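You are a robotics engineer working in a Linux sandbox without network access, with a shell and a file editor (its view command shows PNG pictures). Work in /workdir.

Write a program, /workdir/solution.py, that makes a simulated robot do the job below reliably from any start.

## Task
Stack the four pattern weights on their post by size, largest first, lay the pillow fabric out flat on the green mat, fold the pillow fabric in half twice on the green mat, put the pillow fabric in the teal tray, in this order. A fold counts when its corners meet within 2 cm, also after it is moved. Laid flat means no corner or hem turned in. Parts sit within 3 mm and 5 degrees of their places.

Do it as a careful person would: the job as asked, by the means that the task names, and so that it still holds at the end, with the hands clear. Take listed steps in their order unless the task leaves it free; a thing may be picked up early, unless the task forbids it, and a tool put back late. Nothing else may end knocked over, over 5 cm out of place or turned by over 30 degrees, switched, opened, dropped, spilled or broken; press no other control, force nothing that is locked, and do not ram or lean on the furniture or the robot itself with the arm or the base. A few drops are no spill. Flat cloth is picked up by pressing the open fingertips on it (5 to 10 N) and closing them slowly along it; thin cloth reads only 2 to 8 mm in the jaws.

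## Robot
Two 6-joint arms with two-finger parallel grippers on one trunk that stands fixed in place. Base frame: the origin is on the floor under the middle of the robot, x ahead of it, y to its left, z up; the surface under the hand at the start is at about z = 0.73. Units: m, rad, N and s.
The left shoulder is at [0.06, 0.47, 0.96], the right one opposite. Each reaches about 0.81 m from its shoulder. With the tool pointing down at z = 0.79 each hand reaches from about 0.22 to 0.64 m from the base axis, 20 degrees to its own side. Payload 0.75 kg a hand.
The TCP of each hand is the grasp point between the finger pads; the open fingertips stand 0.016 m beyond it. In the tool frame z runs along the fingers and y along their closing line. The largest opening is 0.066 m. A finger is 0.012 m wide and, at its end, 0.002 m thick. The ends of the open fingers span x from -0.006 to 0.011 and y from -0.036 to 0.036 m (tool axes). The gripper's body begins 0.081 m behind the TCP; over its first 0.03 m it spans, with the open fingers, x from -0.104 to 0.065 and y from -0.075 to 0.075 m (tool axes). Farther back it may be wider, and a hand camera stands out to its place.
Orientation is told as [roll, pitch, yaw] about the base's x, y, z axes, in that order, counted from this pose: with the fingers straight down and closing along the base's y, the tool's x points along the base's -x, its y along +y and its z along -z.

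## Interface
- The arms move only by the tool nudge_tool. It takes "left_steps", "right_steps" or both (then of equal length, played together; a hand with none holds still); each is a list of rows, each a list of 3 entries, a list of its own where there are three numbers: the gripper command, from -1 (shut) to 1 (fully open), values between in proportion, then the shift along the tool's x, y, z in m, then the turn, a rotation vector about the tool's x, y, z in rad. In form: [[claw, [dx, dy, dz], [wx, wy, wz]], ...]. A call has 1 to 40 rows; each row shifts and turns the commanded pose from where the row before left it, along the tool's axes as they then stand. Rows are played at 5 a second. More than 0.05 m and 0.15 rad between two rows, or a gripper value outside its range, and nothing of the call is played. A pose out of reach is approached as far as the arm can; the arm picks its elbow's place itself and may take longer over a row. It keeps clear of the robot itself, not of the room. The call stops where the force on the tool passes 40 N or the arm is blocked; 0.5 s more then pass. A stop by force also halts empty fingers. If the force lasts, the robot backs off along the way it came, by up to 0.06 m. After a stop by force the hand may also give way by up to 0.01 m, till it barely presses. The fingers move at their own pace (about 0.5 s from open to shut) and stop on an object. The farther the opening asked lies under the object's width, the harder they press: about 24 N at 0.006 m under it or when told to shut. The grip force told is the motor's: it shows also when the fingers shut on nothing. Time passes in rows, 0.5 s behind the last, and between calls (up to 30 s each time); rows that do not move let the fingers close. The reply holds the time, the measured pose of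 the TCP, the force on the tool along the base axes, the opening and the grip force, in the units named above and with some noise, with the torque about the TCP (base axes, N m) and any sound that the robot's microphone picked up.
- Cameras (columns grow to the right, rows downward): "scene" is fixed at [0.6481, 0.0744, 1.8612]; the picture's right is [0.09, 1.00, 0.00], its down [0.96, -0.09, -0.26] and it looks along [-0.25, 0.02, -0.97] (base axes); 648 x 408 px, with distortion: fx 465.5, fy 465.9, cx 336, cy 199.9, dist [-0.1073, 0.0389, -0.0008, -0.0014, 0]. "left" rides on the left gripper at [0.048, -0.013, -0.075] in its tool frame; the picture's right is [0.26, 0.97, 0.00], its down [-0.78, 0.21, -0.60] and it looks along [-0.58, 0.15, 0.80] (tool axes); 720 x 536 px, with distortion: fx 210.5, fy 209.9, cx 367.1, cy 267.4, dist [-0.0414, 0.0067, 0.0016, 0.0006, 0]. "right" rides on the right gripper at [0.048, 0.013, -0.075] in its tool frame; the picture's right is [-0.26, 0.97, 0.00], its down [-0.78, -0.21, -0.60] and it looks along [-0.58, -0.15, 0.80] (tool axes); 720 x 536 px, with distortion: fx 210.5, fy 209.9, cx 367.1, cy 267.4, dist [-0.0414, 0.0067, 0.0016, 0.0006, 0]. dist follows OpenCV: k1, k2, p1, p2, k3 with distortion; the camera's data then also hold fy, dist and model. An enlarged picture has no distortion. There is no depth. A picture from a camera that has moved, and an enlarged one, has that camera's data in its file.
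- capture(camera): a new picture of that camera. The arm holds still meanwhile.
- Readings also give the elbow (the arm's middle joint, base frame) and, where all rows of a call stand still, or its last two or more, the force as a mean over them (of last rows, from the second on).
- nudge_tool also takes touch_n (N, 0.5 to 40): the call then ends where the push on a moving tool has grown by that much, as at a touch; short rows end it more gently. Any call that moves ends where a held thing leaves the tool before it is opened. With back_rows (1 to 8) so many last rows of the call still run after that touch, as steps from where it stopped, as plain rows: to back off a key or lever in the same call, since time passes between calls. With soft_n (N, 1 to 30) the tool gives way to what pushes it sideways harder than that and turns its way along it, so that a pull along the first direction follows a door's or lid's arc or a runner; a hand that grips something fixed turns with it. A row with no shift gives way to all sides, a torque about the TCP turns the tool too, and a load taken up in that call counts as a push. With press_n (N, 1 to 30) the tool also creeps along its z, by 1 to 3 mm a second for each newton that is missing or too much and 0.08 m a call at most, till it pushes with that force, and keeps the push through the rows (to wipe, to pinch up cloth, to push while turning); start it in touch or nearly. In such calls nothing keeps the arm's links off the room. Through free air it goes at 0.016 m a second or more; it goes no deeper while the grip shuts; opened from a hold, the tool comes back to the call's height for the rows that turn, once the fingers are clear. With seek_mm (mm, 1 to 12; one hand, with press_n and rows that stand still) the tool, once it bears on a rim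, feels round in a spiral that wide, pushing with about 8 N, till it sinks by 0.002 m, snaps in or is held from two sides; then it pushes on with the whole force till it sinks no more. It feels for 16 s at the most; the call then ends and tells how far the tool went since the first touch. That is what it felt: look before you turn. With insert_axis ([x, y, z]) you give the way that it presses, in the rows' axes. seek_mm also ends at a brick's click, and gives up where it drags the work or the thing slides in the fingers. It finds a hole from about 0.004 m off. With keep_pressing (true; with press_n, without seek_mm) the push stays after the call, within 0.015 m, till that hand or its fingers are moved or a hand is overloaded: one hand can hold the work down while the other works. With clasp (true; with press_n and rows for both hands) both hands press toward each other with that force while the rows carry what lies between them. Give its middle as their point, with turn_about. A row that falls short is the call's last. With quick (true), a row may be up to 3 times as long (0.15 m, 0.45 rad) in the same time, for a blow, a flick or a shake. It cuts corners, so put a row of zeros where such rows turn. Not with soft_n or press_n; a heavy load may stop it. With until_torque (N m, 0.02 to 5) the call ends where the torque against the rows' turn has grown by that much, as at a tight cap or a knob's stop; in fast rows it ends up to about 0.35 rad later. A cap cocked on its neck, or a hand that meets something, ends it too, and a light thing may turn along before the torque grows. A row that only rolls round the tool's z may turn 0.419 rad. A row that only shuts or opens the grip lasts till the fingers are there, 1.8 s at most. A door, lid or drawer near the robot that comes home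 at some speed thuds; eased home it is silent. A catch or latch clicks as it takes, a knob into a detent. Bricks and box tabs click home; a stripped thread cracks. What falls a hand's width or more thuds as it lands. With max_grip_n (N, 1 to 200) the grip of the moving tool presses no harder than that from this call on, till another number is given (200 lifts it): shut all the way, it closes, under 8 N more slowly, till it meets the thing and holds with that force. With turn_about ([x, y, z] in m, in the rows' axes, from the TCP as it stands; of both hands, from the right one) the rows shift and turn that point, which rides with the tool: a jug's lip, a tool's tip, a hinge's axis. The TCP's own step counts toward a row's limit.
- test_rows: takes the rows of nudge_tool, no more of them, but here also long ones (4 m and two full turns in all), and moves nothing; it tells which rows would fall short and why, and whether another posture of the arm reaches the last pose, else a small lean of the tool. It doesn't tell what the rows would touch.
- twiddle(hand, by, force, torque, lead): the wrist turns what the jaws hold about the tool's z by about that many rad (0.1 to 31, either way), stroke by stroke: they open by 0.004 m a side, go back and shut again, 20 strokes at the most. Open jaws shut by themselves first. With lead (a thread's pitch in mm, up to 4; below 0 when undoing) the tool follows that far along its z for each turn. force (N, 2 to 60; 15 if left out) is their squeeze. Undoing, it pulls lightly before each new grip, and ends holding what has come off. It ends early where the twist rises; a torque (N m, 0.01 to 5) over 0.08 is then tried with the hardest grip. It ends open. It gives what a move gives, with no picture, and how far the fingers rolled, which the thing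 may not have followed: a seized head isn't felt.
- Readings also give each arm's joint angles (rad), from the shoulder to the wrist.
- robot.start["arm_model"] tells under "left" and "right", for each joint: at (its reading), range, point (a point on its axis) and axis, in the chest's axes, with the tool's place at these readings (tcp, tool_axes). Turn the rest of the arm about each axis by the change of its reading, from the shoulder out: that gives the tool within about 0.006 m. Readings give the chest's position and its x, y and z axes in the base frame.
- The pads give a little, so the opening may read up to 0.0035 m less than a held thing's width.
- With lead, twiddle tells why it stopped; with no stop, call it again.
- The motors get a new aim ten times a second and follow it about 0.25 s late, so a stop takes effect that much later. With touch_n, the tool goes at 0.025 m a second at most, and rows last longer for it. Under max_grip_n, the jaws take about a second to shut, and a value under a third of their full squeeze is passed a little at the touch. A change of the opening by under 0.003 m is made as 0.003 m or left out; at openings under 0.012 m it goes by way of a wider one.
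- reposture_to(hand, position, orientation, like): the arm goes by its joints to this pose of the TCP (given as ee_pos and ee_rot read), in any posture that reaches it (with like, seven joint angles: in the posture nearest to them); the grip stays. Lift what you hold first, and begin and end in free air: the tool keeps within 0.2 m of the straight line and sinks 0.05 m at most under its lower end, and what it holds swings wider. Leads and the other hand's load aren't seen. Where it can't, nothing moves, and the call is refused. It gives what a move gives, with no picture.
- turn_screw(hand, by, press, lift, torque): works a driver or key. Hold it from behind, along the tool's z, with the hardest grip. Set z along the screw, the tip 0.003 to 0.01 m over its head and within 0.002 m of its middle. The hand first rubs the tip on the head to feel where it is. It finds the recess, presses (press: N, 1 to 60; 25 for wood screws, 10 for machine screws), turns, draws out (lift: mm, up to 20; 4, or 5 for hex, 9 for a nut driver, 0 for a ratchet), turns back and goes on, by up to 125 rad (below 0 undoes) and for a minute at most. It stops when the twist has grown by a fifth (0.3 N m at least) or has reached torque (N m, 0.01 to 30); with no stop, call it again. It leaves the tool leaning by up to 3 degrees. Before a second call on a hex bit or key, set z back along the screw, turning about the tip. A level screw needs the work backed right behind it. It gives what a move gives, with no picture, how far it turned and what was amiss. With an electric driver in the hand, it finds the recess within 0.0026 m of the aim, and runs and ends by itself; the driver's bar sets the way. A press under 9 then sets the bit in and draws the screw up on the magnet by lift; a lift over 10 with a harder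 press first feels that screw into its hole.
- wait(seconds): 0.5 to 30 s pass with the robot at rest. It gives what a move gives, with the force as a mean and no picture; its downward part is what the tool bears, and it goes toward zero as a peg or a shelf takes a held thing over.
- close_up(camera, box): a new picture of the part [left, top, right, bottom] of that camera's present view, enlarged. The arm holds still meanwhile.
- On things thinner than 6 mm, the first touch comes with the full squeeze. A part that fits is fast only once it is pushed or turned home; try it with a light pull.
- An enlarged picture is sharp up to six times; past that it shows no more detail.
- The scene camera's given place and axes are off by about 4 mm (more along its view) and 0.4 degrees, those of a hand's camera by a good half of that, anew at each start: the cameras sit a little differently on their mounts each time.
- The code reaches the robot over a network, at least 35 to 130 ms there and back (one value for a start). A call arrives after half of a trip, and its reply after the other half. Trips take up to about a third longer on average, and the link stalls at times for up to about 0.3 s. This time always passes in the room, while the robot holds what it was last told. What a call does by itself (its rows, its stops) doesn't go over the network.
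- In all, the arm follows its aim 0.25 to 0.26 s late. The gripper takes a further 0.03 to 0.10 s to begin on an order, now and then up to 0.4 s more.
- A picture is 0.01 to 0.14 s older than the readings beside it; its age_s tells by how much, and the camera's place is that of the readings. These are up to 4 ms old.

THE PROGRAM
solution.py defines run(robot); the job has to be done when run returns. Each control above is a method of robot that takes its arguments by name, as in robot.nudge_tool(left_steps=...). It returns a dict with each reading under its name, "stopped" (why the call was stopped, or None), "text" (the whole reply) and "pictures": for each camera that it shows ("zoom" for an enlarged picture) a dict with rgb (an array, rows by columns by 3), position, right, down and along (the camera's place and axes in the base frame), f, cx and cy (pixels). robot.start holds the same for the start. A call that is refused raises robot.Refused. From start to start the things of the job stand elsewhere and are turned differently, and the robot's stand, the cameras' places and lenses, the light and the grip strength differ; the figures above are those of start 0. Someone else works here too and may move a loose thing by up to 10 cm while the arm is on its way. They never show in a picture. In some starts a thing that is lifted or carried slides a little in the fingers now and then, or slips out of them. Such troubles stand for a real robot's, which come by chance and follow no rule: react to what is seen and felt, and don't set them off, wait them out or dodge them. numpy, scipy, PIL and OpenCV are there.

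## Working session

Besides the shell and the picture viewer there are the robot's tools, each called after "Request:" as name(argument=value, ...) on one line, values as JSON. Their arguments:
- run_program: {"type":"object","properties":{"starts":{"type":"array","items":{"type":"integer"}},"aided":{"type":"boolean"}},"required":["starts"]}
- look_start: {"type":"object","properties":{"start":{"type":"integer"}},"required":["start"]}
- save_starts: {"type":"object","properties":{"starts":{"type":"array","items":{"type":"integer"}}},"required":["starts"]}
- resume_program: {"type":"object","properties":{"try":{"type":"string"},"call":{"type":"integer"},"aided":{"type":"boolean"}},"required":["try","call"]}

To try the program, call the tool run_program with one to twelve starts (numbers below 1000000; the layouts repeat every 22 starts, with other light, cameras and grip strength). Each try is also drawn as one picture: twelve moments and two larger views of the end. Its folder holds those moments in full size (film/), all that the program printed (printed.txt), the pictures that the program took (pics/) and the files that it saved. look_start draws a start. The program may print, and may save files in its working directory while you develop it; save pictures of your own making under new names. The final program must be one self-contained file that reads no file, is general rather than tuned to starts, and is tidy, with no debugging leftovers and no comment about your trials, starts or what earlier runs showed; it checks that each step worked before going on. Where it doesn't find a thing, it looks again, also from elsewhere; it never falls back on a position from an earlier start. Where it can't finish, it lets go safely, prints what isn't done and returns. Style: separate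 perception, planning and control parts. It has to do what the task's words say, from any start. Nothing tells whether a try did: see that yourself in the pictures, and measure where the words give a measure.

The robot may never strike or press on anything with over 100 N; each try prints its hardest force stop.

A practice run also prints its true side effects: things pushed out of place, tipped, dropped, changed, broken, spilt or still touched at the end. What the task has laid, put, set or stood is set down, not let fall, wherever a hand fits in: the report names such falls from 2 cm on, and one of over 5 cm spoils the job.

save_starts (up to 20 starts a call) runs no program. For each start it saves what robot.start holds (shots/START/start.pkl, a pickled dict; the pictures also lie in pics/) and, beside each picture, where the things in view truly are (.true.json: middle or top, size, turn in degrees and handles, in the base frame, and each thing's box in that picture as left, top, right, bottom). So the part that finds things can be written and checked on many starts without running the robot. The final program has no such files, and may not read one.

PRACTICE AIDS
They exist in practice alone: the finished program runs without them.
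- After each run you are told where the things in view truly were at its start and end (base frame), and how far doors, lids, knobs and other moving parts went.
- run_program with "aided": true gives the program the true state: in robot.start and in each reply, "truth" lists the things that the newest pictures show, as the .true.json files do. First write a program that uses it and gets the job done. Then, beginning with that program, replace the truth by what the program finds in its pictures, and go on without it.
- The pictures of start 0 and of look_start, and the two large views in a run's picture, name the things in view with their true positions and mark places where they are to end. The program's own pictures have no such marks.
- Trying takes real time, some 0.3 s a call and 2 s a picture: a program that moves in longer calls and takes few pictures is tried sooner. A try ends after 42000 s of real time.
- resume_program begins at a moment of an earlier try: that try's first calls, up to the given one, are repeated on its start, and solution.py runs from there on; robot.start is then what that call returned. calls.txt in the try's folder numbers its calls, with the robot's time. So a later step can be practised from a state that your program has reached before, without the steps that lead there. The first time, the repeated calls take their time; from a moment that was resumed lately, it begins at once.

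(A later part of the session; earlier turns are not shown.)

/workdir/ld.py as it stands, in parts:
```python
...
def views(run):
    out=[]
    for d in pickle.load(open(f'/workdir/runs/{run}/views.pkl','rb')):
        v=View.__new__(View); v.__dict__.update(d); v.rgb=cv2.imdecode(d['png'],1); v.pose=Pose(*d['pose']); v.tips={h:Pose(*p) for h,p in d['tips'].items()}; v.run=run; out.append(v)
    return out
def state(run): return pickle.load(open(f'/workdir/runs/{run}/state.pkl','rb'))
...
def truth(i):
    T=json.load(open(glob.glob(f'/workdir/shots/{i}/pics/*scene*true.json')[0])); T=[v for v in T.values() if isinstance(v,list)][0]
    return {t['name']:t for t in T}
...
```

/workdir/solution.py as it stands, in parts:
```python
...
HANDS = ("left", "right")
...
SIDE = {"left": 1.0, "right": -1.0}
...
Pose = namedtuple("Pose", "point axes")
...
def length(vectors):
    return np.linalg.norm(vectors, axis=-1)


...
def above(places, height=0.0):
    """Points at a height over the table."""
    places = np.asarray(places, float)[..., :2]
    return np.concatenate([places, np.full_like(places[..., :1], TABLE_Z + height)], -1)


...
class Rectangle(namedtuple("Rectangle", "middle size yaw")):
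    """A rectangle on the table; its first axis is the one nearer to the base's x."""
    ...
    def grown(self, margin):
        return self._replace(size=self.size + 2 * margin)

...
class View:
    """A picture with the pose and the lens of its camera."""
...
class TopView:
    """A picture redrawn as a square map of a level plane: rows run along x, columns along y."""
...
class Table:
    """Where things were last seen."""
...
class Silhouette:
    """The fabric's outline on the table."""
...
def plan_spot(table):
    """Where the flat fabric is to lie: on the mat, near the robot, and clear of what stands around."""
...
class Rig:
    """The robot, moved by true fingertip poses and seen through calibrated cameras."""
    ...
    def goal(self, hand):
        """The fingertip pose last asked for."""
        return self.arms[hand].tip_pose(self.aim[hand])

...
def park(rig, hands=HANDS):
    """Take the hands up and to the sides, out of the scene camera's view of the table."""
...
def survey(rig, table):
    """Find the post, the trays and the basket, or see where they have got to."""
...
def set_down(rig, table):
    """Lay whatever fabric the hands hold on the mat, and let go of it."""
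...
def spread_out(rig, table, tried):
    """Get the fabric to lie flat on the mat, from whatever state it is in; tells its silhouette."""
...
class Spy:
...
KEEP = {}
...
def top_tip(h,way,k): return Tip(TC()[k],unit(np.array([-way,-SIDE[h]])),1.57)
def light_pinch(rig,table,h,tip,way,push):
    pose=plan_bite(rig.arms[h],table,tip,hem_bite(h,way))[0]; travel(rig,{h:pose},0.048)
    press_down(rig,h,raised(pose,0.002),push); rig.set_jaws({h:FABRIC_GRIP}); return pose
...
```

```bash
cd /workdir && cat src/50_rig.py src/55_hands.py src/60_calib.py dev.py summ.py
```

```text
# ========================================================================= control

class Rig:
    """The robot, moved by true fingertip poses and seen through calibrated cameras."""

    ROWS_A_SECOND = 5
    ROWS_A_CALL = 40
    # Friction leaves each joint about this far behind its command (rad), and weight this far beyond.
    LAG = np.array([0.003, 0.010, 0.008, 0.002, 0.003, 0.004])
    DROOP = np.array([0.0, 0.010, 0.008, 0.0, 0.0, 0.0])

    def __init__(self, robot):
        self.robot = robot
        self.reading = start = robot.start
        chest = Pose(np.array(start["chest position"]), np.array(start["chest axes"]).T)
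        self.arms = {hand: ArmModel(start["arm_model"][hand], chest) for hand in HANDS}
        self.scene = View(start["pictures"]["scene"])
        self.command = {hand: self.read_pose(hand) for hand in HANDS}
        self.aim = {hand: self.angles(hand) for hand in HANDS}
        self.lead = {hand: np.zeros(6) for hand in HANDS}
        self.jaws = {hand: FULL_OPENING for hand in HANDS}
        self.adrift = set(HANDS)
        for hand, arm in self.arms.items():
            tool, camera = self.read_pose(hand), View(start["pictures"][hand]).pose
            arm.mount = Pose((camera.point - tool.point) @ tool.axes - FINGERTIP, tool.axes.T @ camera.axes)

    # ---- readings

    def read_pose(self, hand):
        axes = Rotation.from_euler("xyz", self.reading[hand + "_ee_rot"]).as_matrix() @ TOOL_DOWN
        return Pose(np.array(self.reading[hand + "_ee_pos"]), axes)

    def angles(self, hand):
        """The joint angles, refined by the pose reading, which has more digits."""
        arm = self.arms[hand]
        told = np.array(self.reading[hand + "_joint angles"])[arm.JOINTS]
        refined, miss = arm.solve(self.read_pose(hand), told, arm.read_pose, ease=0.0)
        return refined if miss < 3e-4 else told

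    def tip(self, hand):
        return self.arms[hand].tip_pose(self.angles(hand))

    def goal(self, hand):
        """The fingertip pose last asked for."""
        return self.arms[hand].tip_pose(self.aim[hand])

    def opening(self, hand):
        return self.reading[hand + "_opening"]

    def holds(self, hand):
        return self.jaws[hand] < self.opening(hand) - 0.0012

    def push(self, hand):
        """How hard the hand bears down."""
        return self.reading[hand + "_wrist_force"][2]

    # ---- cameras

    def hand_view(self, hand):
        view = View(self.robot.capture(camera=hand)["pictures"][hand])
        view.pose = self.arms[hand].camera_pose(self.angles(hand))
        return view

    def scene_view(self, around=None):
        """A picture of the whole scene, or an enlarged one of the part around some points."""
        if around is None:
            view = View(self.robot.capture(camera="scene")["pictures"]["scene"])
        else:
            view = View(self.robot.close_up(camera="scene", box=self.scene.box_around(around))["pictures"]["zoom"])
        view.pose = self.scene.pose
        return view

    # ---- motion

    def move(self, paths, speed=0.2, jaws=None, rest=0, **options):
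        """Lead the fingertips of one or both hands through poses, in step; False if stopped on the way."""
        arms = [self.arms[hand] for hand in paths]
        rows = [np.array([self.aim[hand] for hand in paths])]
        for goals in zip(*([path] if isinstance(path, Pose) else path for path in paths.values())):
            rows.extend(plan_leg(arms, rows[-1], goals, speed / self.ROWS_A_SECOND))
        return self.follow(dict(zip(paths, np.swapaxes(rows[1:] + rows[-1:] * rest, 0, 1))), jaws, **options)

    def steer(self, hand, pose, speed=0.06):
        """Move to a pose, aiming past it by as much as the hand has missed its last goal."""
        goal, tip = self.goal(hand), self.tip(hand)
        miss = np.clip(goal.point - tip.point, -0.006, 0.006)
        return self.move({hand: Pose(pose.point + miss, pose.axes)}, speed)

    def set_jaws(self, jaws, rows=1, rest=0, **options):
        """Open or shut the jaws, evenly over some rows, with the arms still."""
        return self.play({hand: [self.command[hand]] * (rows + rest) for hand in jaws}, jaws, rows, **options)

    def follow(self, tracks, jaws=None, **options):
        """Play joint tracks, commanding each joint ahead of its aim by what friction holds it back."""
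        for hand in sorted(self.adrift.intersection(tracks)):
            self.anchor(hand)
        commands = {hand: [] for hand in tracks}
        for hand, track in tracks.items():
            for angles in track:
                self.lead[hand] = np.clip(self.lead[hand] + 3 * (angles - self.aim[hand]), -self.LAG, self.LAG)
                self.aim[hand] = angles
                commands[hand].append(self.arms[hand].read_pose(angles + self.lead[hand] - self.DROOP))
        return self.play(commands, jaws or {}, **options)

    def anchor(self, hand):
        """Rows are relative to a command that is unknown at first and after a stop: set it outright."""
        pose = self.arms[hand].read_pose(self.aim[hand] - self.DROOP)
        if pose.point[2] > TABLE_Z + 0.045:
            orientation = Rotation.from_matrix(pose.axes @ TOOL_DOWN).as_euler("xyz")
            try:
                self.reading = self.robot.reposture_to(hand=hand, position=pose.point.tolist(),
                                                       orientation=orientation.tolist(),
                                                       like=self.reading[hand + "_joint angles"])
            except self.robot.Refused:
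                return
            self.command[hand] = pose
            self.adrift.discard(hand)

    def play(self, commands, jaws, jaw_rows=None, **options):
        """Go through commanded TCP poses; False if stopped by force or by the end of the reach.

        Soft things that settle in the jaws also end a call, so the rest is then played on."""
        total = len(next(iter(commands.values())))
        widths = {hand: np.interp(np.arange(total) + 1, [0, jaw_rows or total],
                                  [self.jaws[hand], jaws.get(hand, self.jaws[hand])]) for hand in commands}
        self.jaws.update(jaws)
        done = 0
        while done < total:
            rows, origins = self.rows_for(commands, widths, done)
            self.reading = self.robot.nudge_tool(**rows, **options)
            if not self.reading["stopped"] and "out of reach" not in self.reading["text"]:
                done = origins[-1] + 1
                continue
            log('STOP', self.reading["stopped"])  #dev
            self.adrift.update(HANDS)
            settled = re.search(r"row (\d+).*left the tool", self.reading["text"])
            for hand in commands if settled else HANDS:
                self.command[hand] = self.arms[hand].read_pose(self.angles(hand) - self.DROOP)
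            if not settled:
                for hand in HANDS:
                    self.aim[hand], self.lead[hand] = self.angles(hand), np.zeros(6)
                return False
            done = origins[min(int(settled[1]), len(origins)) - 1]
        return True

    def rows_for(self, commands, widths, first):
        """The rows of one call, from a given pose on, and the pose that each row leads toward."""
        rows, origins = {hand + "_steps": [] for hand in commands}, []
        for index in range(first, len(next(iter(commands.values())))):
            legs = {hand: (self.command[hand], poses[index]) for hand, poses in commands.items()}
            parts = 1 + int(max(max(length(end.point - begin.point) / 0.0495,
                                    length(turn_vector(begin.axes.T @ end.axes)) / 0.149)
                                for begin, end in legs.values()))
            if len(origins) + parts > self.ROWS_A_CALL:
                break
            origins += [index] * parts
            for (hand, leg), part in product(legs.items(), range(1, parts + 1)):
                last, pose = self.command[hand], blend(*leg, part / parts)
                rows[hand + "_steps"].append([float(np.clip(2 * widths[hand][index] / FULL_OPENING - 1, -1, 1)),
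                                              ((pose.point - last.point) @ last.axes).round(7).tolist(),
                                              turn_vector(last.axes.T @ pose.axes).round(7).tolist()])
                self.command[hand] = pose
        return rows, origins


def travel(rig, poses, opening=None, rest=0):
    """Go over everything on the table to above the given poses."""
    paths = {}
    for hand, pose in poses.items():
        paths[hand] = [end if end.point[2] > TABLE_Z + TRAVEL_HEIGHT else Pose(above(end.point, TRAVEL_HEIGHT), end.axes)
                       for end in (rig.goal(hand), pose)]
    return rig.move(paths, speed=0.23, jaws=None if opening is None else dict.fromkeys(poses, opening), rest=rest)


def carry(rig, table, facings, stations, speed=0.2, rest=0):
    """Lead the hands that hold the fabric through stations."""
    if not rig.move(plan_carry(rig.arms, table, facings, stations), speed, rest=rest):
        raise Mishap("a hand was stopped on its way")


def press_down(rig, hand, pose, push=PINCH_PUSH):
    """Set the fingertips down with a light push."""
    if length(rig.goal(hand).point - pose.point) > 0.02:
        rig.move({hand: raised(pose, 0.012)})
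    pose = Pose(pose.point + np.clip(rig.goal(hand).point - rig.tip(hand).point, -0.006, 0.006), pose.axes)
    depth = push / 5000
    for _ in range(4):
        arrived = rig.move({hand: raised(pose, -depth)}, speed=0.06)
        where(rig, hand)  #dev
        lack = push - rig.push(hand)
        if not arrived or -0.7 * push < lack < 0.35 * push:
            return
        depth += lack / 3000


def pinch(rig, hand, pose):
    """Gather a pleat of the uppermost layer between the fingertips."""
    press_down(rig, hand, pose)
    rig.set_jaws({hand: FABRIC_GRIP})
    rig.move({hand: raised(pose, 0.035)}, speed=0.1)
    log('PINCHED', hand, rig.opening(hand)); rig.hand_view(hand)  #dev


def scoop(rig, table, hand, hem, inward, bite):
    """Take all layers at a hem: the inner finger stays on them while the outer one slides up along the mat.

    Tells the pose of the grip."""
    pose, cost = plan_scoop(rig.arms[hand], table, hem, inward, bite)
    if cost > 20:
        raise Mishap("a hem is out of reach")
    opening = bite + SCOOP_RUN_UP
    travel(rig, {hand: pose}, opening)
    press_down(rig, hand, pose)
    shut = Pose(rig.goal(hand).point + np.r_[inward, -SCOOP_TILT] * opening / 2, pose.axes)
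    rig.move({hand: shut}, speed=opening / 3.2, jaws={hand: FABRIC_GRIP})
    grip = Pose(rig.tip(hand).point, pose.axes)
    where(rig, hand); log('scoop cost', cost)  #dev
    rig.move({hand: raised(shut, 0.025)})
    log('PINCHED', hand, rig.opening(hand)); rig.hand_view(hand)  #dev
    return grip


def let_go(rig, hands, opening):
    """Open the jaws and draw the fingers straight up."""
    rig.set_jaws(dict.fromkeys(hands, opening))
    rig.move({hand: raised(rig.goal(hand), 0.07) for hand in hands})


def unpinch(rig, hands, opening=0.056):
    """Set pinched pleats down and spread them out again with the opening fingers."""
    for hand in hands:
        press_down(rig, hand, Pose(above(rig.goal(hand).point, 0.002), rig.goal(hand).axes))
    rig.set_jaws(dict.fromkeys(hands, opening), rows=5)
    rig.move({hand: raised(rig.goal(hand), 0.07) for hand in hands})


def brush_off(rig, hands, stroke, opening=0.03):
    """Let go of a scooped hem and brush its pleat out flat."""
    rig.set_jaws(dict.fromkeys(hands, opening))
    ends = {hand: Pose(rig.goal(hand).point + np.r_[stroke, 0], rig.goal(hand).axes) for hand in hands}
    rig.move({hand: [end, raised(end, 0.07)] for hand, end in ends.items()}, speed=0.1)


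def slide(rig, table, place, shift):
    """Shift the uppermost layer at a place under a light fingertip."""
    floor, inside = table.floor_at(place), table.vessels.get(table.vessel_at(place))
    options = {hand: max((hand_pose(arm, above(end, floor), None, table.obstacles, 0.012, 1.5, level=True, inside=inside)
                          for end in (place, place + shift)), key=lambda option: option[1])
               for hand, arm in rig.arms.items()}
    hand = min(HANDS, key=lambda option: options[option][1])
    if options[hand][1] > 10:
        raise Mishap("a corner is out of reach")
    pose = Pose(above(place, floor + 0.004), options[hand][0].axes)
    travel(rig, {hand: pose}, 0.012)
    press_down(rig, hand, pose, push=5.0)
    end = rig.tip(hand).point[:2] + shift
    for _ in range(2):
        rig.move({hand: Pose(rig.goal(hand).point + np.r_[end - rig.tip(hand).point[:2], 0], pose.axes)}, speed=0.03)
        where(rig, hand)  #dev
    rig.move({hand: raised(Pose(rig.tip(hand).point, pose.axes), 0.04)}, speed=0.1)


# ============================================================================= job

def park(rig, hands=HANDS):
    """Take the hands up and to the sides, out of the scene camera's view of the table."""
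    for _ in range(3):
        paths = {}
        for hand in hands:
            arm, now = rig.arms[hand], rig.goal(hand)
            facing = heading(-SIDE[hand] * 1.2)
            end = Pose(above(arm.shoulder[:2] + 0.27 * facing, 0.27), hand_axes(facing))
            halfway = blend(now, end, 0.3)
            paths[hand] = [Pose(np.r_[halfway.point[:2], max(halfway.point[2], TABLE_Z + 0.18)], halfway.axes), end]
        if rig.move(paths, speed=0.23):
            return
    raise StepFailed("an arm is held up")


def calibrate(rig):
    """Find the mat, and correct the scene camera and both arms against its grid."""
    park(rig)
    where(rig)  #dev
    mat = find_mat(rig.scene_view())
    if mat is None:
        raise StepFailed("the green mat is not to be seen")
    for _ in range(3):
        view = rig.scene_view(above(mat.grown(0.02).corners))
        pose = camera_pose_on_mat(view, mat)
        if pose is not None:
            pose = match_mat_outline(view, mat, pose)
            log('scene', mat, pose.point - rig.scene.pose.point, np.degrees(turn_vector(pose.axes @ rig.scene.pose.axes.T)))  #dev
            rig.scene.pose = pose
            break
    # Forward and sideways place, height, the hand's turn away from the arm's line, and its lean.
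    stations = [(0.42, 0.16, 0.26, 0.2, 0.2), (0.35, 0.13, 0.06, 0.7, 0.0), (0.45, 0.13, 0.05, 1.3, 0.3),
                (0.55, 0.15, 0.10, 0.6, 0.6), (0.58, 0.24, 0.13, -0.3, 0.25), (0.50, 0.34, 0.14, -1.1, 0.0),
                (0.36, 0.34, 0.13, -1.0, 0.0), (0.33, 0.20, 0.10, -0.4, 0.3), (0.44, 0.16, 0.05, -0.9, 0.5),
                (0.36, 0.16, 0.14, 0.0, 0.1)]
    for x, y, height, twist, lean in stations:
        goals = {}
        for hand, arm in rig.arms.items():
            place = np.array([x, SIDE[hand] * y])
            outward = arm.outward(place)
            facing = heading(bearing(outward) + SIDE[hand] * twist)
            goals[hand] = Pose(above(place, height), hand_axes(facing, lean, outward))
        rig.move(goals, rest=1)
        for h in HANDS: log('lag', h, 1000 * (rig.angles(h) - rig.aim[h]), 1000 * rig.lead[h], rig.aim[h])  #dev
        for hand, arm in rig.arms.items():
            view = rig.hand_view(hand)
            pose = camera_pose_on_mat(view, mat, far_off=not arm.sightings)
            log(hand, pose and ((1000 * (pose.point - view.pose.point)).round(1), np.degrees(turn_vector(pose.axes @ view.pose.axes.T)).round(2)))  #dev
            if pose is not None:
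                arm.calibrate(rig.angles(hand), pose)
    if min(len(arm.sightings) for arm in rig.arms.values()) < 4:
        raise StepFailed("the hands' cameras cannot make out the mat's grid")
    KEEP['mat'] = tuple(mat); KEEP['off'] = np.r_[mat.middle - Spy.truth['green mat']['top'][:2], 0] if Spy.truth else np.zeros(3)  #dev
    return mat




# ---------------------------------------------------------------- development hooks
import pickle, time, base64, zlib, traceback
np.set_printoptions(precision=4, suppress=True, linewidth=220)
_LOG = open('log.txt', 'w'); _VIEWS = []; _T0 = time.time()
def log(*a): print(f'[{Spy.n} {Spy.t:.0f}s {time.time()-_T0:.0f}r]', *a, file=_LOG, flush=True)
class Spy:
    n = 0; t = 0.; truth = {}; rig = None; states = {}
    def __init__(s, robot): s._r = robot; s.start = robot.start; s.Refused = robot.Refused; Spy.truth = {t['name']: t for t in robot.start.get('truth', [])}
    def __getattr__(s, name):
        def call(**kw):
            Spy.n += 1
            r = getattr(s._r, name)(**kw); Spy.t = r.get('t', Spy.t)
            Spy.truth.update({t['name']: t for t in r.get('truth', [])})
            extra = [l for l in r['text'].split('\n') if not l.startswith(('t:', 'left_', 'right_', 'chest', 'left joints', 'right joints', 'taken', 'stops so far')) and 'of its own' not in l]
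            if extra: log('   >>', name, extra)
            if Spy.rig is not None:
                d = {k: v for k, v in Spy.rig.__dict__.items() if k in ('command', 'aim', 'lead', 'jaws', 'reading', 'adrift')}
                if 't' in r: d['reading'] = r
                d['reading'] = {k: v for k, v in d['reading'].items() if k not in ('pictures', 'truth', 'text', 'arm_model')}
                d['command'] = {h: tuple(p) for h, p in d['command'].items()}
                Spy.states[Spy.n] = pickle.dumps(d)
            return r
        return call
def _spy_view(name):
    plain = getattr(Rig, name)
    def f(self, *a, **k):
        v = plain(self, *a, **k)
        _VIEWS.append(dict(n=Spy.n, kind=name, hand=a[0] if a and isinstance(a[0], str) else None, pose=tuple(v.pose), focal=v.focal, centre=v.centre, distortion=v.distortion,
                           png=cv2.imencode('.png', v.rgb)[1], tips={h: tuple(self.tip(h)) for h in HANDS}, opening={h: self.opening(h) for h in HANDS}, truth=dict(Spy.truth)))
        return v
    setattr(Rig, name, f)
_spy_view('hand_view'); _spy_view('scene_view')
_plain_init = Rig.__init__
def _init(self, robot): _plain_init(self, robot); Spy.rig = self
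Rig.__init__ = _init
def where(rig, *hands):
    for h in hands or HANDS:
        t, g = rig.tip(h), rig.goal(h)
        log('  ', h, t.point, 'err', (1000 * (t.point - g.point)).round(1), np.degrees(turn_vector(t.axes @ g.axes.T)).round(1), 'F', rig.reading[h + '_wrist_force'], 'o', rig.opening(h), 'q', rig.angles(h).round(2))
def fab():
    f = Spy.truth.get('pillow fabric')
    if f: log('   fabric', f['own_corners'], 'open', f['lies_open'], 'top', f['top_z'], {k: v for k, v in f.items() if k not in ('name', 'corners', 'own_corners', 'lies_open', 'top_z', 'centre')}); return np.array(f['own_corners'])
def off_truth(name, p):
    name = {0.058: 'large', 0.05: 'medium', 0.042: 'small', 0.034: 'tiny'}[name] + ' pattern weight' if not isinstance(name, str) else {'basket': 'remnant basket', 'weight tray': 'pattern weight tray'}.get(name, name)
    if name in Spy.truth and 'off' in KEEP: return 'off', (1000 * (p - KEEP['off'][:2] - Spy.truth[name]['centre'][:2])).round(1).tolist(), Spy.truth[name]['centre'][2]
KEEP = {}
def restore(robot):
    D = pickle.loads(zlib.decompress(base64.b64decode(STATE)))
    key = lambda r: np.r_[r['t'], r['left_ee_pos'], r['right_ee_pos']]
    d = min(D, key=lambda d: np.abs(key(pickle.loads(d['state'])['reading']) - key(robot.start)).sum()); Spy.which = D.index(d) if 0 else [x is d for x in D].index(True)
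    log('resumed', d['name'], d['n'], key(pickle.loads(d['state'])['reading']) - key(robot.start))
    real = robot.start; robot.start = d['start']
    for p in robot.start['pictures'].values(): p['rgb'] = np.zeros(p['rgb'], np.uint8)
    rig = Rig(robot); rig.__dict__.update(pickle.loads(d['state'])); rig.command = {h: Pose(*p) for h, p in rig.command.items()}
    for h in HANDS: rig.arms[h].errors = d['errors'][h]
    rig.scene.pose = Pose(*d['scene']); Spy.n = d['n']; KEEP.update(d['keep'])
    return rig, Rectangle(*KEEP['mat'])
def run(robot):
    spy = Spy(robot)
    try: main(spy)
    except BaseException: log(traceback.format_exc()); print(traceback.format_exc()[-600:])
    rig = Spy.rig; st = dict(spy.start); st['pictures'] = {c: {**p, 'rgb': p['rgb'].shape} for c, p in st['pictures'].items()}
    pickle.dump(dict(start=st, states=Spy.states, errors={h: rig.arms[h].errors for h in HANDS}, scene=tuple(rig.scene.pose), keep=KEEP), open('state.pkl', 'wb'))
    pickle.dump(_VIEWS, open('views.pkl', 'wb')); log('end')
FOCALS=[465,328,323,335,377,316,358,452,301,287,336,358,420,373,321,294,409,330,454,510,494,323]
def variant(rig, starts):
    return int(np.argmin([abs(FOCALS[s] + 0.5 - rig.scene.focal[0]) for s in starts]))
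def true_obstacles():
    out = []; off = KEEP['off'][:2]
    for name, size, h in (('teal tray', None, 0.04), ('remnant basket', None, 0.06), ('pattern weight tray', None, 0.012), ('weight post', 0.088, 0.012), ('weight post', 0.05, 0.084)):
        t = Spy.truth.get(name)
        if t: out.append(Obstacle(Rectangle.around(Rectangle(np.array(t['centre'][:2]) + off, np.array([size, size] if size else t['size'][:2]), 0 if size else np.radians(t['yaw'])).corners), h))
        else: log('no truth of', name)
    return out
def gaps():
    if not Spy.truth: return
    C = np.array(Spy.truth['pillow fabric']['own_corners']); D = 1000 * length(C[:, None] - C[None]); log('   GAPS', [int(D[a, b]) for a, b in ((0, 1), (1, 2), (2, 3), (3, 0), (0, 2), (1, 3))])

def held_corners(rig):
    if not Spy.truth: return ''
    C=np.array(Spy.truth['pillow fabric']['own_corners'])+KEEP['off']
    return ' '.join(f"{h[0]}{np.argmin(d)}:{1000*d.min():.0f}" for h in HANDS for d in [length(C-rig.tip(h).point)])
def TC(): return np.array(Spy.truth['pillow fabric']['own_corners'])[:,:2]+KEEP['off'][:2]
def cg(tag=''):
    if not Spy.truth: return
    C=np.array(Spy.truth['pillow fabric']['own_corners']); C=1000*(C-[0,0,.73]); D=length(C[:,None]-C[None])
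    if D.max()>200: k=1+np.argmin(D[0,1:]); a,b=[i for i in (1,2,3) if i!=k]; out=[np.r_[(C[j]-C[i])[:2],C[j,2]].round().astype(int).tolist() for p in sorted([(0,k),(a,b)],key=lambda p:C[p[0],1]) for i,j in [sorted(p,key=lambda i:C[i,2])]]
    else: C=C[np.argsort(C[:,2])]; out=[int(D.max())]+(C-[*C[0,:2],0])[1:].round().astype(int).tolist()
    log('NOTE',tag+str(out).replace(' ',''))
import sys,re; sys.path.insert(0,'/workdir')
from ld import runs
for r in runs(sys.argv[1]):
    out=[]
    for l in open(f'/workdir/runs/{r}/log.txt'):
        if m:=re.search(r'PINCHED (.)\w+ (\S+)',l): out.append(f'{m[1].upper()}{1000*float(m[2]):.1f}')
        elif m:=re.search(r'^\[(\d+).* seen (\S+)',l): out.append(f'[{m[1]}:{m[2]}]')
        elif m:=re.search(r'GAPS (.*)',l): out.append(m[1].replace(' ',''))
        elif m:=re.search(r'NOTE (.*)',l): out.append('{'+m[1]+'}')
        elif m:=re.search(r'^\[(\d+).*>>.*?(left the tool|out of reach|blocked|force)',l): out.append(f'!{m[1]}{m[2]}')
        elif re.match(r'\w*(Error|Failed|Refused)',l): out.append(l.strip()[:80])
    print(r[4:],*out)
```

```bash
cd /workdir && python3 - <<'E'
s=open('src/80_fold.py').read()
old=''.join(open('tmp/src_024/75_fabric.py').readlines()[105:115])
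open('src/80_fold.py','w').write(old+s)
E
./mk.py e20.py && python3 tmp/names.py | grep -v ^unused; cat tmp/trk.py; cat ld.py; cat src/15_things.py src/65_weights.py
```

```text
undefined PREFER in lambda
undefined STATE in restore
never used: ['fold_across', 'put_in_tray', 'restore', 'run', 'slide', 'stack_weights', 'true_obstacles']
methods unused: []
import sys; sys.path.insert(0,'/workdir')
from ld import *
import core
def rig_at(r,n):
    d=state(r); st=d['start']
    for p in st['pictures'].values(): p['rgb']=np.zeros(p['rgb'],np.uint8)
    class R: start=st
    rig=Rig(R); rig.__dict__.update(pickle.loads(d['states'][n])); rig.command={h:Pose(*p) for h,p in rig.command.items()}
    for h in HANDS: rig.arms[h].errors=d['errors'][h]
    return rig
if __name__=='__main__':
    rig=rig_at('024_start8',291); print(rig.arms['right'].limits)
    def follow(tracks,jaws=None,**k):
        for q in tracks['right']: print(q.round(2),rig.arms['right'].tip_pose(q).point.round(3))
    rig.follow=follow; park(rig)
    # drift of the hand against its aim, in free air
    for r in runs('024*'):
        S=state(r); rig=rig_at(r,40); out=[]
        for n in sorted(S['states'])[40:260:6]:
            d=pickle.loads(S['states'][n]); rig.reading=d['reading']
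            out.append('/'.join(str(int(1000*length(rig.arms[h].read_pose(d['aim'][h]).point-rig.read_pose(h).point))) for h in HANDS))
        print(r,*out)
import os; os.environ['OMP_NUM_THREADS']='1'
import pickle, glob, json, sys, time
from core import *
from PIL import Image
np.set_printoptions(precision=4,suppress=True,linewidth=220)
def views(run):
    out=[]
    for d in pickle.load(open(f'/workdir/runs/{run}/views.pkl','rb')):
        v=View.__new__(View); v.__dict__.update(d); v.rgb=cv2.imdecode(d['png'],1); v.pose=Pose(*d['pose']); v.tips={h:Pose(*p) for h,p in d['tips'].items()}; v.run=run; out.append(v)
    return out
def state(run): return pickle.load(open(f'/workdir/runs/{run}/state.pkl','rb'))
def runs(pat): return sorted([os.path.basename(r) for r in glob.glob('/workdir/runs/'+pat) if os.path.exists(r+'/views.pkl')],key=lambda r:(r.split('_')[0],int(r.split('start')[1].split('_')[0])))
def start(i): return pickle.load(open(f'/workdir/shots/{i}/start.pkl','rb'))
def sheet(ims,cols,w=None,out='/workdir/tmp/a.png',labels=None):
    ims=[np.uint8(i*255) if i.dtype==bool else i for i in ims]
    ims=[np.ascontiguousarray(np.dstack([i]*3) if i.ndim==2 else i) for i in ims]
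    if w: ims=[cv2.resize(i,(w,int(i.shape[0]*w/i.shape[1])),interpolation=cv2.INTER_AREA if w<i.shape[1] else cv2.INTER_CUBIC) for i in ims]
    H=max(i.shape[0] for i in ims); W=max(i.shape[1] for i in ims); M=np.zeros((H*((len(ims)+cols-1)//cols),W*cols,3),np.uint8)
    for k,i in enumerate(ims):
        i=i.copy()
        if labels:
            for c,t in (((0,0,0),3),((255,255,0),1)): cv2.putText(i,str(labels[k]),(3,14),0,0.45,c,t,cv2.LINE_AA)
        M[H*(k//cols):H*(k//cols)+i.shape[0],W*(k%cols):W*(k%cols)+i.shape[1]]=i
    Image.fromarray(M).save(out)
def truth(i):
    T=json.load(open(glob.glob(f'/workdir/shots/{i}/pics/*scene*true.json')[0])); T=[v for v in T.values() if isinstance(v,list)][0]
    return {t['name']:t for t in T}
def rig0(i):
    class R: pass
    r=R(); r.start=start(i); return Rig(r)
class EdgeMap(TopView):
    """A map in which outlines are sought: each place tells how clearly, and which way, an edge runs there."""

    def __init__(self, view, middle, spread, size, step, height):
        super().__init__(view, middle, spread + size / 2 + 4 * step, step, height)
        light = np.log(cv2.GaussianBlur(np.float32(self.rgb), (0, 0), 1.2) + 25)
        along_x, along_y = np.gradient(light, axis=(0, 1))
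        doubled = ((along_x + 1j * along_y) ** 2).sum(-1)
        self.edges = doubled / (np.abs(doubled) + 0.04 * np.sqrt(np.abs(doubled)) + 1e-4)
        self.edges[ndimage.binary_dilation(self.rgb.max(-1) == 0, iterations=4)] = 0
        self.sought = length(self.places - np.asarray(middle)[:2]) <= spread

    def match(self, outline, normals):
        """The place about which an outline fits best, and how well, from 0 to 1."""
        cells = np.round(outline / self.step).astype(int)
        half = np.abs(cells).max()
        stencil = np.zeros((2 * half + 1, 2 * half + 1), complex)
        np.add.at(stencil, tuple((cells + half).T), np.exp(2j * normals) / len(normals))
        scores = sum(cv2.filter2D(np.float32(part(self.edges)), -1, np.float32(part(stencil)))
                     for part in (np.real, np.imag))
        best = np.unravel_index(np.argmax(scores * self.sought), scores.shape)
        around = tuple(slice(max(index - 2, 0), index + 3) for index in best)
        weights = np.maximum(scores[around] - 0.9 * scores[best], 1e-9)
        return np.average(self.places[around].reshape(-1, 2), axis=0, weights=weights.ravel()), float(scores[best])


def find_disc(view, near, spread, diameters, height, step=0.001):
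    """The middle of level, concentric circles near a place, and how well they show."""
    angles = np.tile(np.linspace(0, 2 * np.pi, 720, endpoint=False), len(diameters))
    outline = heading(angles) * np.repeat(diameters, 720)[:, None] / 2
    return EdgeMap(view, near, spread, max(diameters), step, height).match(outline, angles)


def find_rim(view, near, spread, size, height):
    """The rim of a tray or basket near a place, and how well it shows."""
    edges = EdgeMap(view, near, spread, length(size), 0.002, height)
    run = np.linspace(-0.43, 0.43, 100)
    sides = np.concatenate([np.c_[np.full_like(run, side), run] for side in (-0.5, 0.5)])
    outline, normals = np.r_[sides, sides[:, ::-1]] * size, np.repeat([0, np.pi / 2], len(sides))

    def best_of(yaws):
        return max((edges.match(outline @ turn(yaw * UP)[:2, :2].T, normals + yaw) + (yaw,) for yaw in yaws),
                   key=lambda fit: fit[1])

    middle, score, yaw = best_of(best_of(np.arange(-0.78, 0.78, 0.03))[2] + np.arange(-0.02, 0.021, 0.01))
    return Rectangle(middle, np.array(size), yaw), score


def teal_patch(view):
    """The middle of the largest teal thing on the table."""
    top = TopView(view, (0.5, 0.0), 0.75, 0.003, 0.02)
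    hue, saturation, value = hue_saturation_value(top.rgb)
    patches = top.patches(top.closed((hue > 176) & (hue < 215) & (saturation > 0.22) & (value > 0.15), 0.01), 0.004)
    return Rectangle.around(top.outline(max(patches, key=np.sum))).middle if patches else None


def find_weight(view, diameter, near, spread, foot, step=0.0007):
    """The middle of a weight that lies at a height over the table, and how well it shows."""
    return find_disc(view, near, spread, [diameter, diameter, WEIGHT_HOLE], foot + WEIGHT_THICKNESS, step)


def find_post(view, near, spread, step=0.0005, least_score=0.45):
    middle, score = find_disc(view, near, spread, [POST_BASE_DIAMETER], POST_BASE_HEIGHT, step)
    log('post', middle, round(score, 2), off_truth('weight post', middle))  #dev
    return middle if score > least_score else None


Obstacle = namedtuple("Obstacle", "outline height")
Vessel = namedtuple("Vessel", "rim_size wall height floor")
VESSELS = {"teal tray": Vessel((0.197, 0.257), 0.003, 0.04, 0.004),
           "basket": Vessel((0.215, 0.195), 0.005, 0.06, 0.005),
           "weight tray": Vessel((0.17, 0.15), 0.01, 0.012, 0.007)}


class Table:
    """Where things were last seen."""

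    def __init__(self, mat):
        self.mat = mat
        self.post = None
        self.weights = {}
        self.vessels = {}

    @property
    def obstacles(self):
        post = [Obstacle(Rectangle(self.post, np.full(2, width), 0.0), height)
                for width, height in ((0.95 * POST_BASE_DIAMETER, POST_BASE_HEIGHT), (0.05, POST_HEIGHT))]
        return list(self.vessels.values()) + post

    def vessel_at(self, place):
        return next((name for name, vessel in self.vessels.items() if vessel.outline.depth(place) > 0), None)

    def floor_at(self, place):
        name = self.vessel_at(place)
        return VESSELS[name].floor if name else 0.0

    def see_post(self, view):
        near, spread = (self.mat.middle, 0.55) if self.post is None else (self.post, 0.2)
        seen = find_post(view, near, spread, 0.002)
        self.post = self.post if seen is None else seen

    def see_vessel(self, view, name, near, spread=0.12):
        kind = VESSELS[name]
        rim, score = find_rim(view, near, spread, kind.rim_size, kind.height)
        log(name, rim.middle, round(score, 2), off_truth(name, rim.middle))  #dev
        if score > 0.4:
            self.vessels[name] = Obstacle(rim.grown(kind.wall / 2), kind.height)
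        return score > 0.4

    def see_weight(self, view, diameter, near, spread, step=0.0007):
        """Look for a loose weight, in its tray or on the table."""
        middle, score = find_weight(view, diameter, near, spread, self.floor_at(near), step)
        middle, score = find_weight(view, diameter, middle, 0.015, self.floor_at(middle), step)
        log('weight', diameter, middle, round(score, 2), off_truth(diameter, middle))  #dev
        if score > 0.66:
            self.weights[diameter] = middle
        return score > 0.66


def survey(rig, table):
    """Find the post, the trays and the basket, or see where they have got to."""
    for _ in range(3):
        view = rig.scene_view()
        table.see_post(view)
        guesses = {name: (vessel.outline.middle, 0.12) for name, vessel in table.vessels.items()}
        if len(guesses) < len(VESSELS):
            fabric = fabric_extent(view)
            guesses = {"teal tray": (teal_patch(view), 0.08), "basket": (fabric and fabric.middle, 0.08),
                       "weight tray": (table.post, 0.35)}
        for name, (near, spread) in guesses.items():
            if near is not None:
                table.see_vessel(view, name, near, spread)
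        if table.post is not None and len(table.vessels) == len(VESSELS):
            return
    raise StepFailed("the post, the trays and the basket are not all to be seen")


def seek_weight(rig, table, diameter):
    """Find a weight with the scene camera: first in its tray, then in ever wider rings around it."""
    park(rig, ["right"])
    survey(rig, table)
    tray = table.vessels["weight tray"].outline
    for near in [tray.middle] + [tray.middle + radius * heading(angle) for radius in (0.2, 0.4)
                                 for angle in np.arange(-1.6, 1.7, 0.16 / radius)]:
        view = rig.scene_view(above(Rectangle(near, np.full(2, 0.3), 0.0).corners))
        if diameter in [size for size in WEIGHT_DIAMETERS if size <= diameter and table.see_weight(view, size, near, 0.14)]:
            return
    raise StepFailed("a pattern weight is not to be seen")


def take_weight(rig, table, diameter):
    """Grip a weight after a close look at it; tells the pose of the grip, or None if there was none."""
    arm, opening = rig.arms["right"], min(diameter + 0.014, FULL_OPENING)
    for _ in range(3):
        expected, pose = table.weights[diameter], plan_weight_grasp(arm, table, diameter, opening)
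        travel(rig, {"right": pose}, opening)
        rig.move({"right": raised(pose, 0.075)}, rest=1)
        view = rig.hand_view("right")
        if not table.see_weight(view, diameter, expected, 0.12):
            return None
        if length(table.weights[diameter] - expected) < 0.012:
            break
    pose = plan_weight_grasp(arm, table, diameter, opening)
    rig.steer("right", raised(pose, 0.02), 0.15)
    where(rig, 'right')  #dev
    rig.steer("right", pose)
    where(rig, 'right'); log('grasp', pose.point)  #dev
    rig.set_jaws({"right": 0.0})
    where(rig, 'right')  #dev
    rig.move({"right": raised(pose, 0.02)}, speed=0.05)
    if abs(rig.opening("right") - diameter + 0.001) > 0.004:
        let_go(rig, ["right"], opening)
        return None
    return pose


def sight_post(rig, table, diameter):
    """From beside the post, see where it stands and how the weight sits in the hand.

    Tells the way from the weight's hole to the fingertips; None if either is not to be seen."""
    arm = rig.arms["right"]
    for _ in range(3):
        aside = leftward(arm.outward(table.post))
        aside *= np.copysign(0.105, (rig.goal("right").point[:2] - table.post) @ aside)
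        travel(rig, {"right": Pose(above(table.post + aside), plan_threading(arm, table.post))}, rest=1)
        view, tip = rig.hand_view("right"), rig.tip("right").point
        hole, score = max((find_weight(view, diameter, tip, 0.02, tip[2] - TABLE_Z - under, 0.0003)
                           for under in WEIGHT_UNDER_TIPS + np.arange(-0.002, 0.0071, 0.001)), key=lambda fit: fit[1])
        log('hole', hole - tip[:2], score, off_truth(diameter, hole), [round(find_weight(view, diameter, tip, 0.02, tip[2] - TABLE_Z - u, 0.0003)[1], 2) for u in np.arange(0.001, 0.009, 0.001)], tip[2])  #dev
        if not rig.holds("right") or score < 0.4:
            return None
        expected, seen = table.post, find_post(view, table.post, 0.13)
        if seen is None:
            park(rig, ["right"])
            survey(rig, table)
            continue
        table.post = seen
        if length(seen - expected) < 0.012:
            return tip[:2] - hole
    return None


def thread_weight(rig, table, diameter, seat):
    """Slide the held weight down the post to its seat; False if it does not go on."""
    offset = sight_post(rig, table, diameter)
    if offset is None:
        return False
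    pose = Pose(above(table.post + offset, WEIGHT_UNDER_TIPS), rig.goal("right").axes)

    def lower_to(height, speed=0.05):
        rig.steer("right", raised(pose, height), speed)
        log('lower', (1000 * (rig.tip('right').point - raised(pose, height).point)).round(1), rig.reading['right_wrist_force'])  #dev
        return rig.holds("right") and rig.tip("right").point[2] - raised(pose, height).point[2] < 0.0035

    lower_to(POST_HEIGHT + 0.022, 0.15)
    for gap in (0.013, 0.007, 0.003):
        lower_to(POST_HEIGHT + gap)
    if not all(lower_to(height) for height in np.linspace(POST_HEIGHT - 0.006, seat + 0.001, 4)):
        return False
    seen = find_post(rig.hand_view("right"), table.post, 0.02, least_score=0.2)
    return seen is not None and length(seen - table.post) < 0.008


def is_stacked(rig, table, diameter, seat):
    """Look down on the post for a weight at its seat."""
    travel(rig, {"right": Pose(above(table.post), plan_threading(rig.arms["right"], table.post))}, FULL_OPENING, rest=1)
    view = rig.hand_view("right")
    post = find_post(view, table.post, 0.13)
    if post is None:
        return False
    table.post = post
    middle, score = find_disc(view, post, 0.01, [diameter], seat + WEIGHT_THICKNESS, 0.0005)
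    log('NOTE', f'stack {1000 * length(middle - post):.1f} {score:.2f}')  #dev
    return score > 0.5 and length(middle - post) < 0.003


def stack_weight(rig, table, diameter, seat):
    opening = min(diameter + 0.012, FULL_OPENING)
    for attempt in range(6):
        if attempt or diameter not in table.weights:
            seek_weight(rig, table, diameter)
        grasp = take_weight(rig, table, diameter)
        if grasp is None:
            continue
        if not thread_weight(rig, table, diameter, seat) and rig.holds("right"):
            log('NOTE back')  #dev
            travel(rig, {"right": grasp})
            rig.move({"right": raised(grasp, 0.002)}, speed=0.1)
        let_go(rig, ["right"], opening)
        if is_stacked(rig, table, diameter, seat):
            return
    raise StepFailed("a pattern weight does not go on the post")


def stack_weights(rig, table):
    for level, diameter in enumerate(WEIGHT_DIAMETERS):
        stack_weight(rig, table, diameter, POST_BASE_HEIGHT + level * WEIGHT_THICKNESS)
```

```bash
cd /workdir && cat > tmp/mock.py <<'E'
# usage: exec'd after solution.py is built; runs chain functions on a rig that obeys perfectly
import sys,os,pickle; sys.path.insert(0,'/workdir'); os.chdir('/workdir/tmp')
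import solution as S
from solution import *
def make(run='024_start8',n=40):
    d=pickle.load(open(f'/workdir/runs/{run}/state.pkl','rb')); st=d['start']
    for p in st['pictures'].values(): p['rgb']=np.zeros(p['rgb'],np.uint8)
    class R:
        start=st; Refused=Exception
    rig=Rig(R); rig.__dict__.update(pickle.loads(d['states'][n])); rig.command={h:Pose(*p) for h,p in rig.command.items()}
    for h in HANDS: rig.arms[h].errors=d['errors'][h]
    rig.scene.pose=Pose(*d['scene']); KEEP.update(d['keep'])
    V=[]
    for x in pickle.load(open(f'/workdir/runs/{run}/views.pkl','rb')):
        v=View.__new__(View); v.__dict__.update(x); v.rgb=cv2.imdecode(x['png'],1); v.pose=Pose(*x['pose']); V.append(v)
    rig.angles=lambda h: rig.aim[h]; rig.anchor=lambda h: None; rig.push=lambda h: 8.; rig.rows=0
    def play(commands,jaws,jaw_rows=None,**o):
        rig.jaws.update(jaws); rig.rows+=len(next(iter(commands.values()))); return True
    rig.play=play
    plain=rig.move
    def move(paths,*a,**k):
        r=plain(paths,*a,**k)
        for h,p in paths.items():
            p=p if isinstance(p,Pose) else p[-1]; e=length(rig.goal(h).point-p.point)
            if e>0.003: print('  miss',h,round(e,3),p.point)
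        return r
    rig.move=move
    rig.hand_view=lambda h: [v for v in V if v.hand==h][3]
    rig.scene_view=lambda a=None: [v for v in V if v.hand is None][0]
    table=Table(Rectangle(*KEEP['mat'])); Spy.truth=V[3].truth; survey(rig,table)
    return rig,table,V
def sil(poly):
    top=TopView.__new__(TopView); top.step=0.001; top.origin=np.array([0.1,-0.5]); top.places=top.origin+top.step*np.moveaxis(np.mgrid[:1000,:1000],0,-1)
    m=np.zeros((1000,1000),np.uint8); cv2.fillPoly(m,[np.int32((np.array(poly)-top.origin)[:,::-1]*1000)],1); return Silhouette(top,m>0)
E
cat > tmp/m1.py <<'E'
exec(open('/workdir/tmp/mock.py').read())
rig,table,V=make(); spot=plan_spot(table); print(spot)
b=table.vessels['basket'].outline
seq=[sil(b.grown(-0.02).corners)]
def look(rig,table):
    if seq: return seq.pop(0)
    held=[h for h in HANDS if rig.jaws[h]<0.003]; look.n+=1; print('look',look.n,held,rig.rows/5)
    if not held: return sil(spot.corners) if look.n>4 else sil(spot.grown(-0.01).corners)
    p=rig.goal(held[0]).point[:2]; s=SIDE[held[0]]
    if look.n==1: return sil([p,p+[0.08,-s*0.15],p+[0,-s*0.33],p+[-0.08,-s*0.15]])
    if look.n==2: return sil([p,p+[0.24,-s*0.1],p+[0.12,-s*0.18],p+[0.24,-s*0.27],p+[0,-s*0.37]])
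    return sil([p,p+[0,-s*0.24],p+[-0.33,-s*0.28],p+[-0.33,s*0.03]])
look.n=0; S.look_at_fabric=look
import time; t=time.time()
seen=spread_out(rig,table,[]); print('flat',rig.rows/5,time.time()-t)
C=above(spot.corners)-KEEP['off']; Spy.truth['pillow fabric']['own_corners']=(C+[[0,0,.1],[0,0,.2],[0,0,.2],[0,0,.1]]).tolist()
S.sight_corner=lambda rig,h,near,o: near
for f in (pour1,crease1,flip1): print(f.__name__); park(rig); f(rig,table,spot,seen); print(rig.rows/5)
park(rig); light_pinch(rig,table,'right',top_tip('right',-1,0),-1,6); set_down(rig,table); print('ok')
E
python3 tmp/m1.py
```

```text
Rectangle(middle=array([ 0.463, -0.048]), size=array([0.31 , 0.435]), yaw=np.float64(2.7755575615628914e-17))
look 1 ['left'] 17.0
look 2 ['right'] 29.6
look 3 ['left'] 46.4
look 4 [] 63.8
look 5 [] 82.4
flat 82.4 9.862914323806763
pour1
look 6 ['left', 'right'] 95.0
99.2
crease1
115.2
flip1
130.4
ok
```

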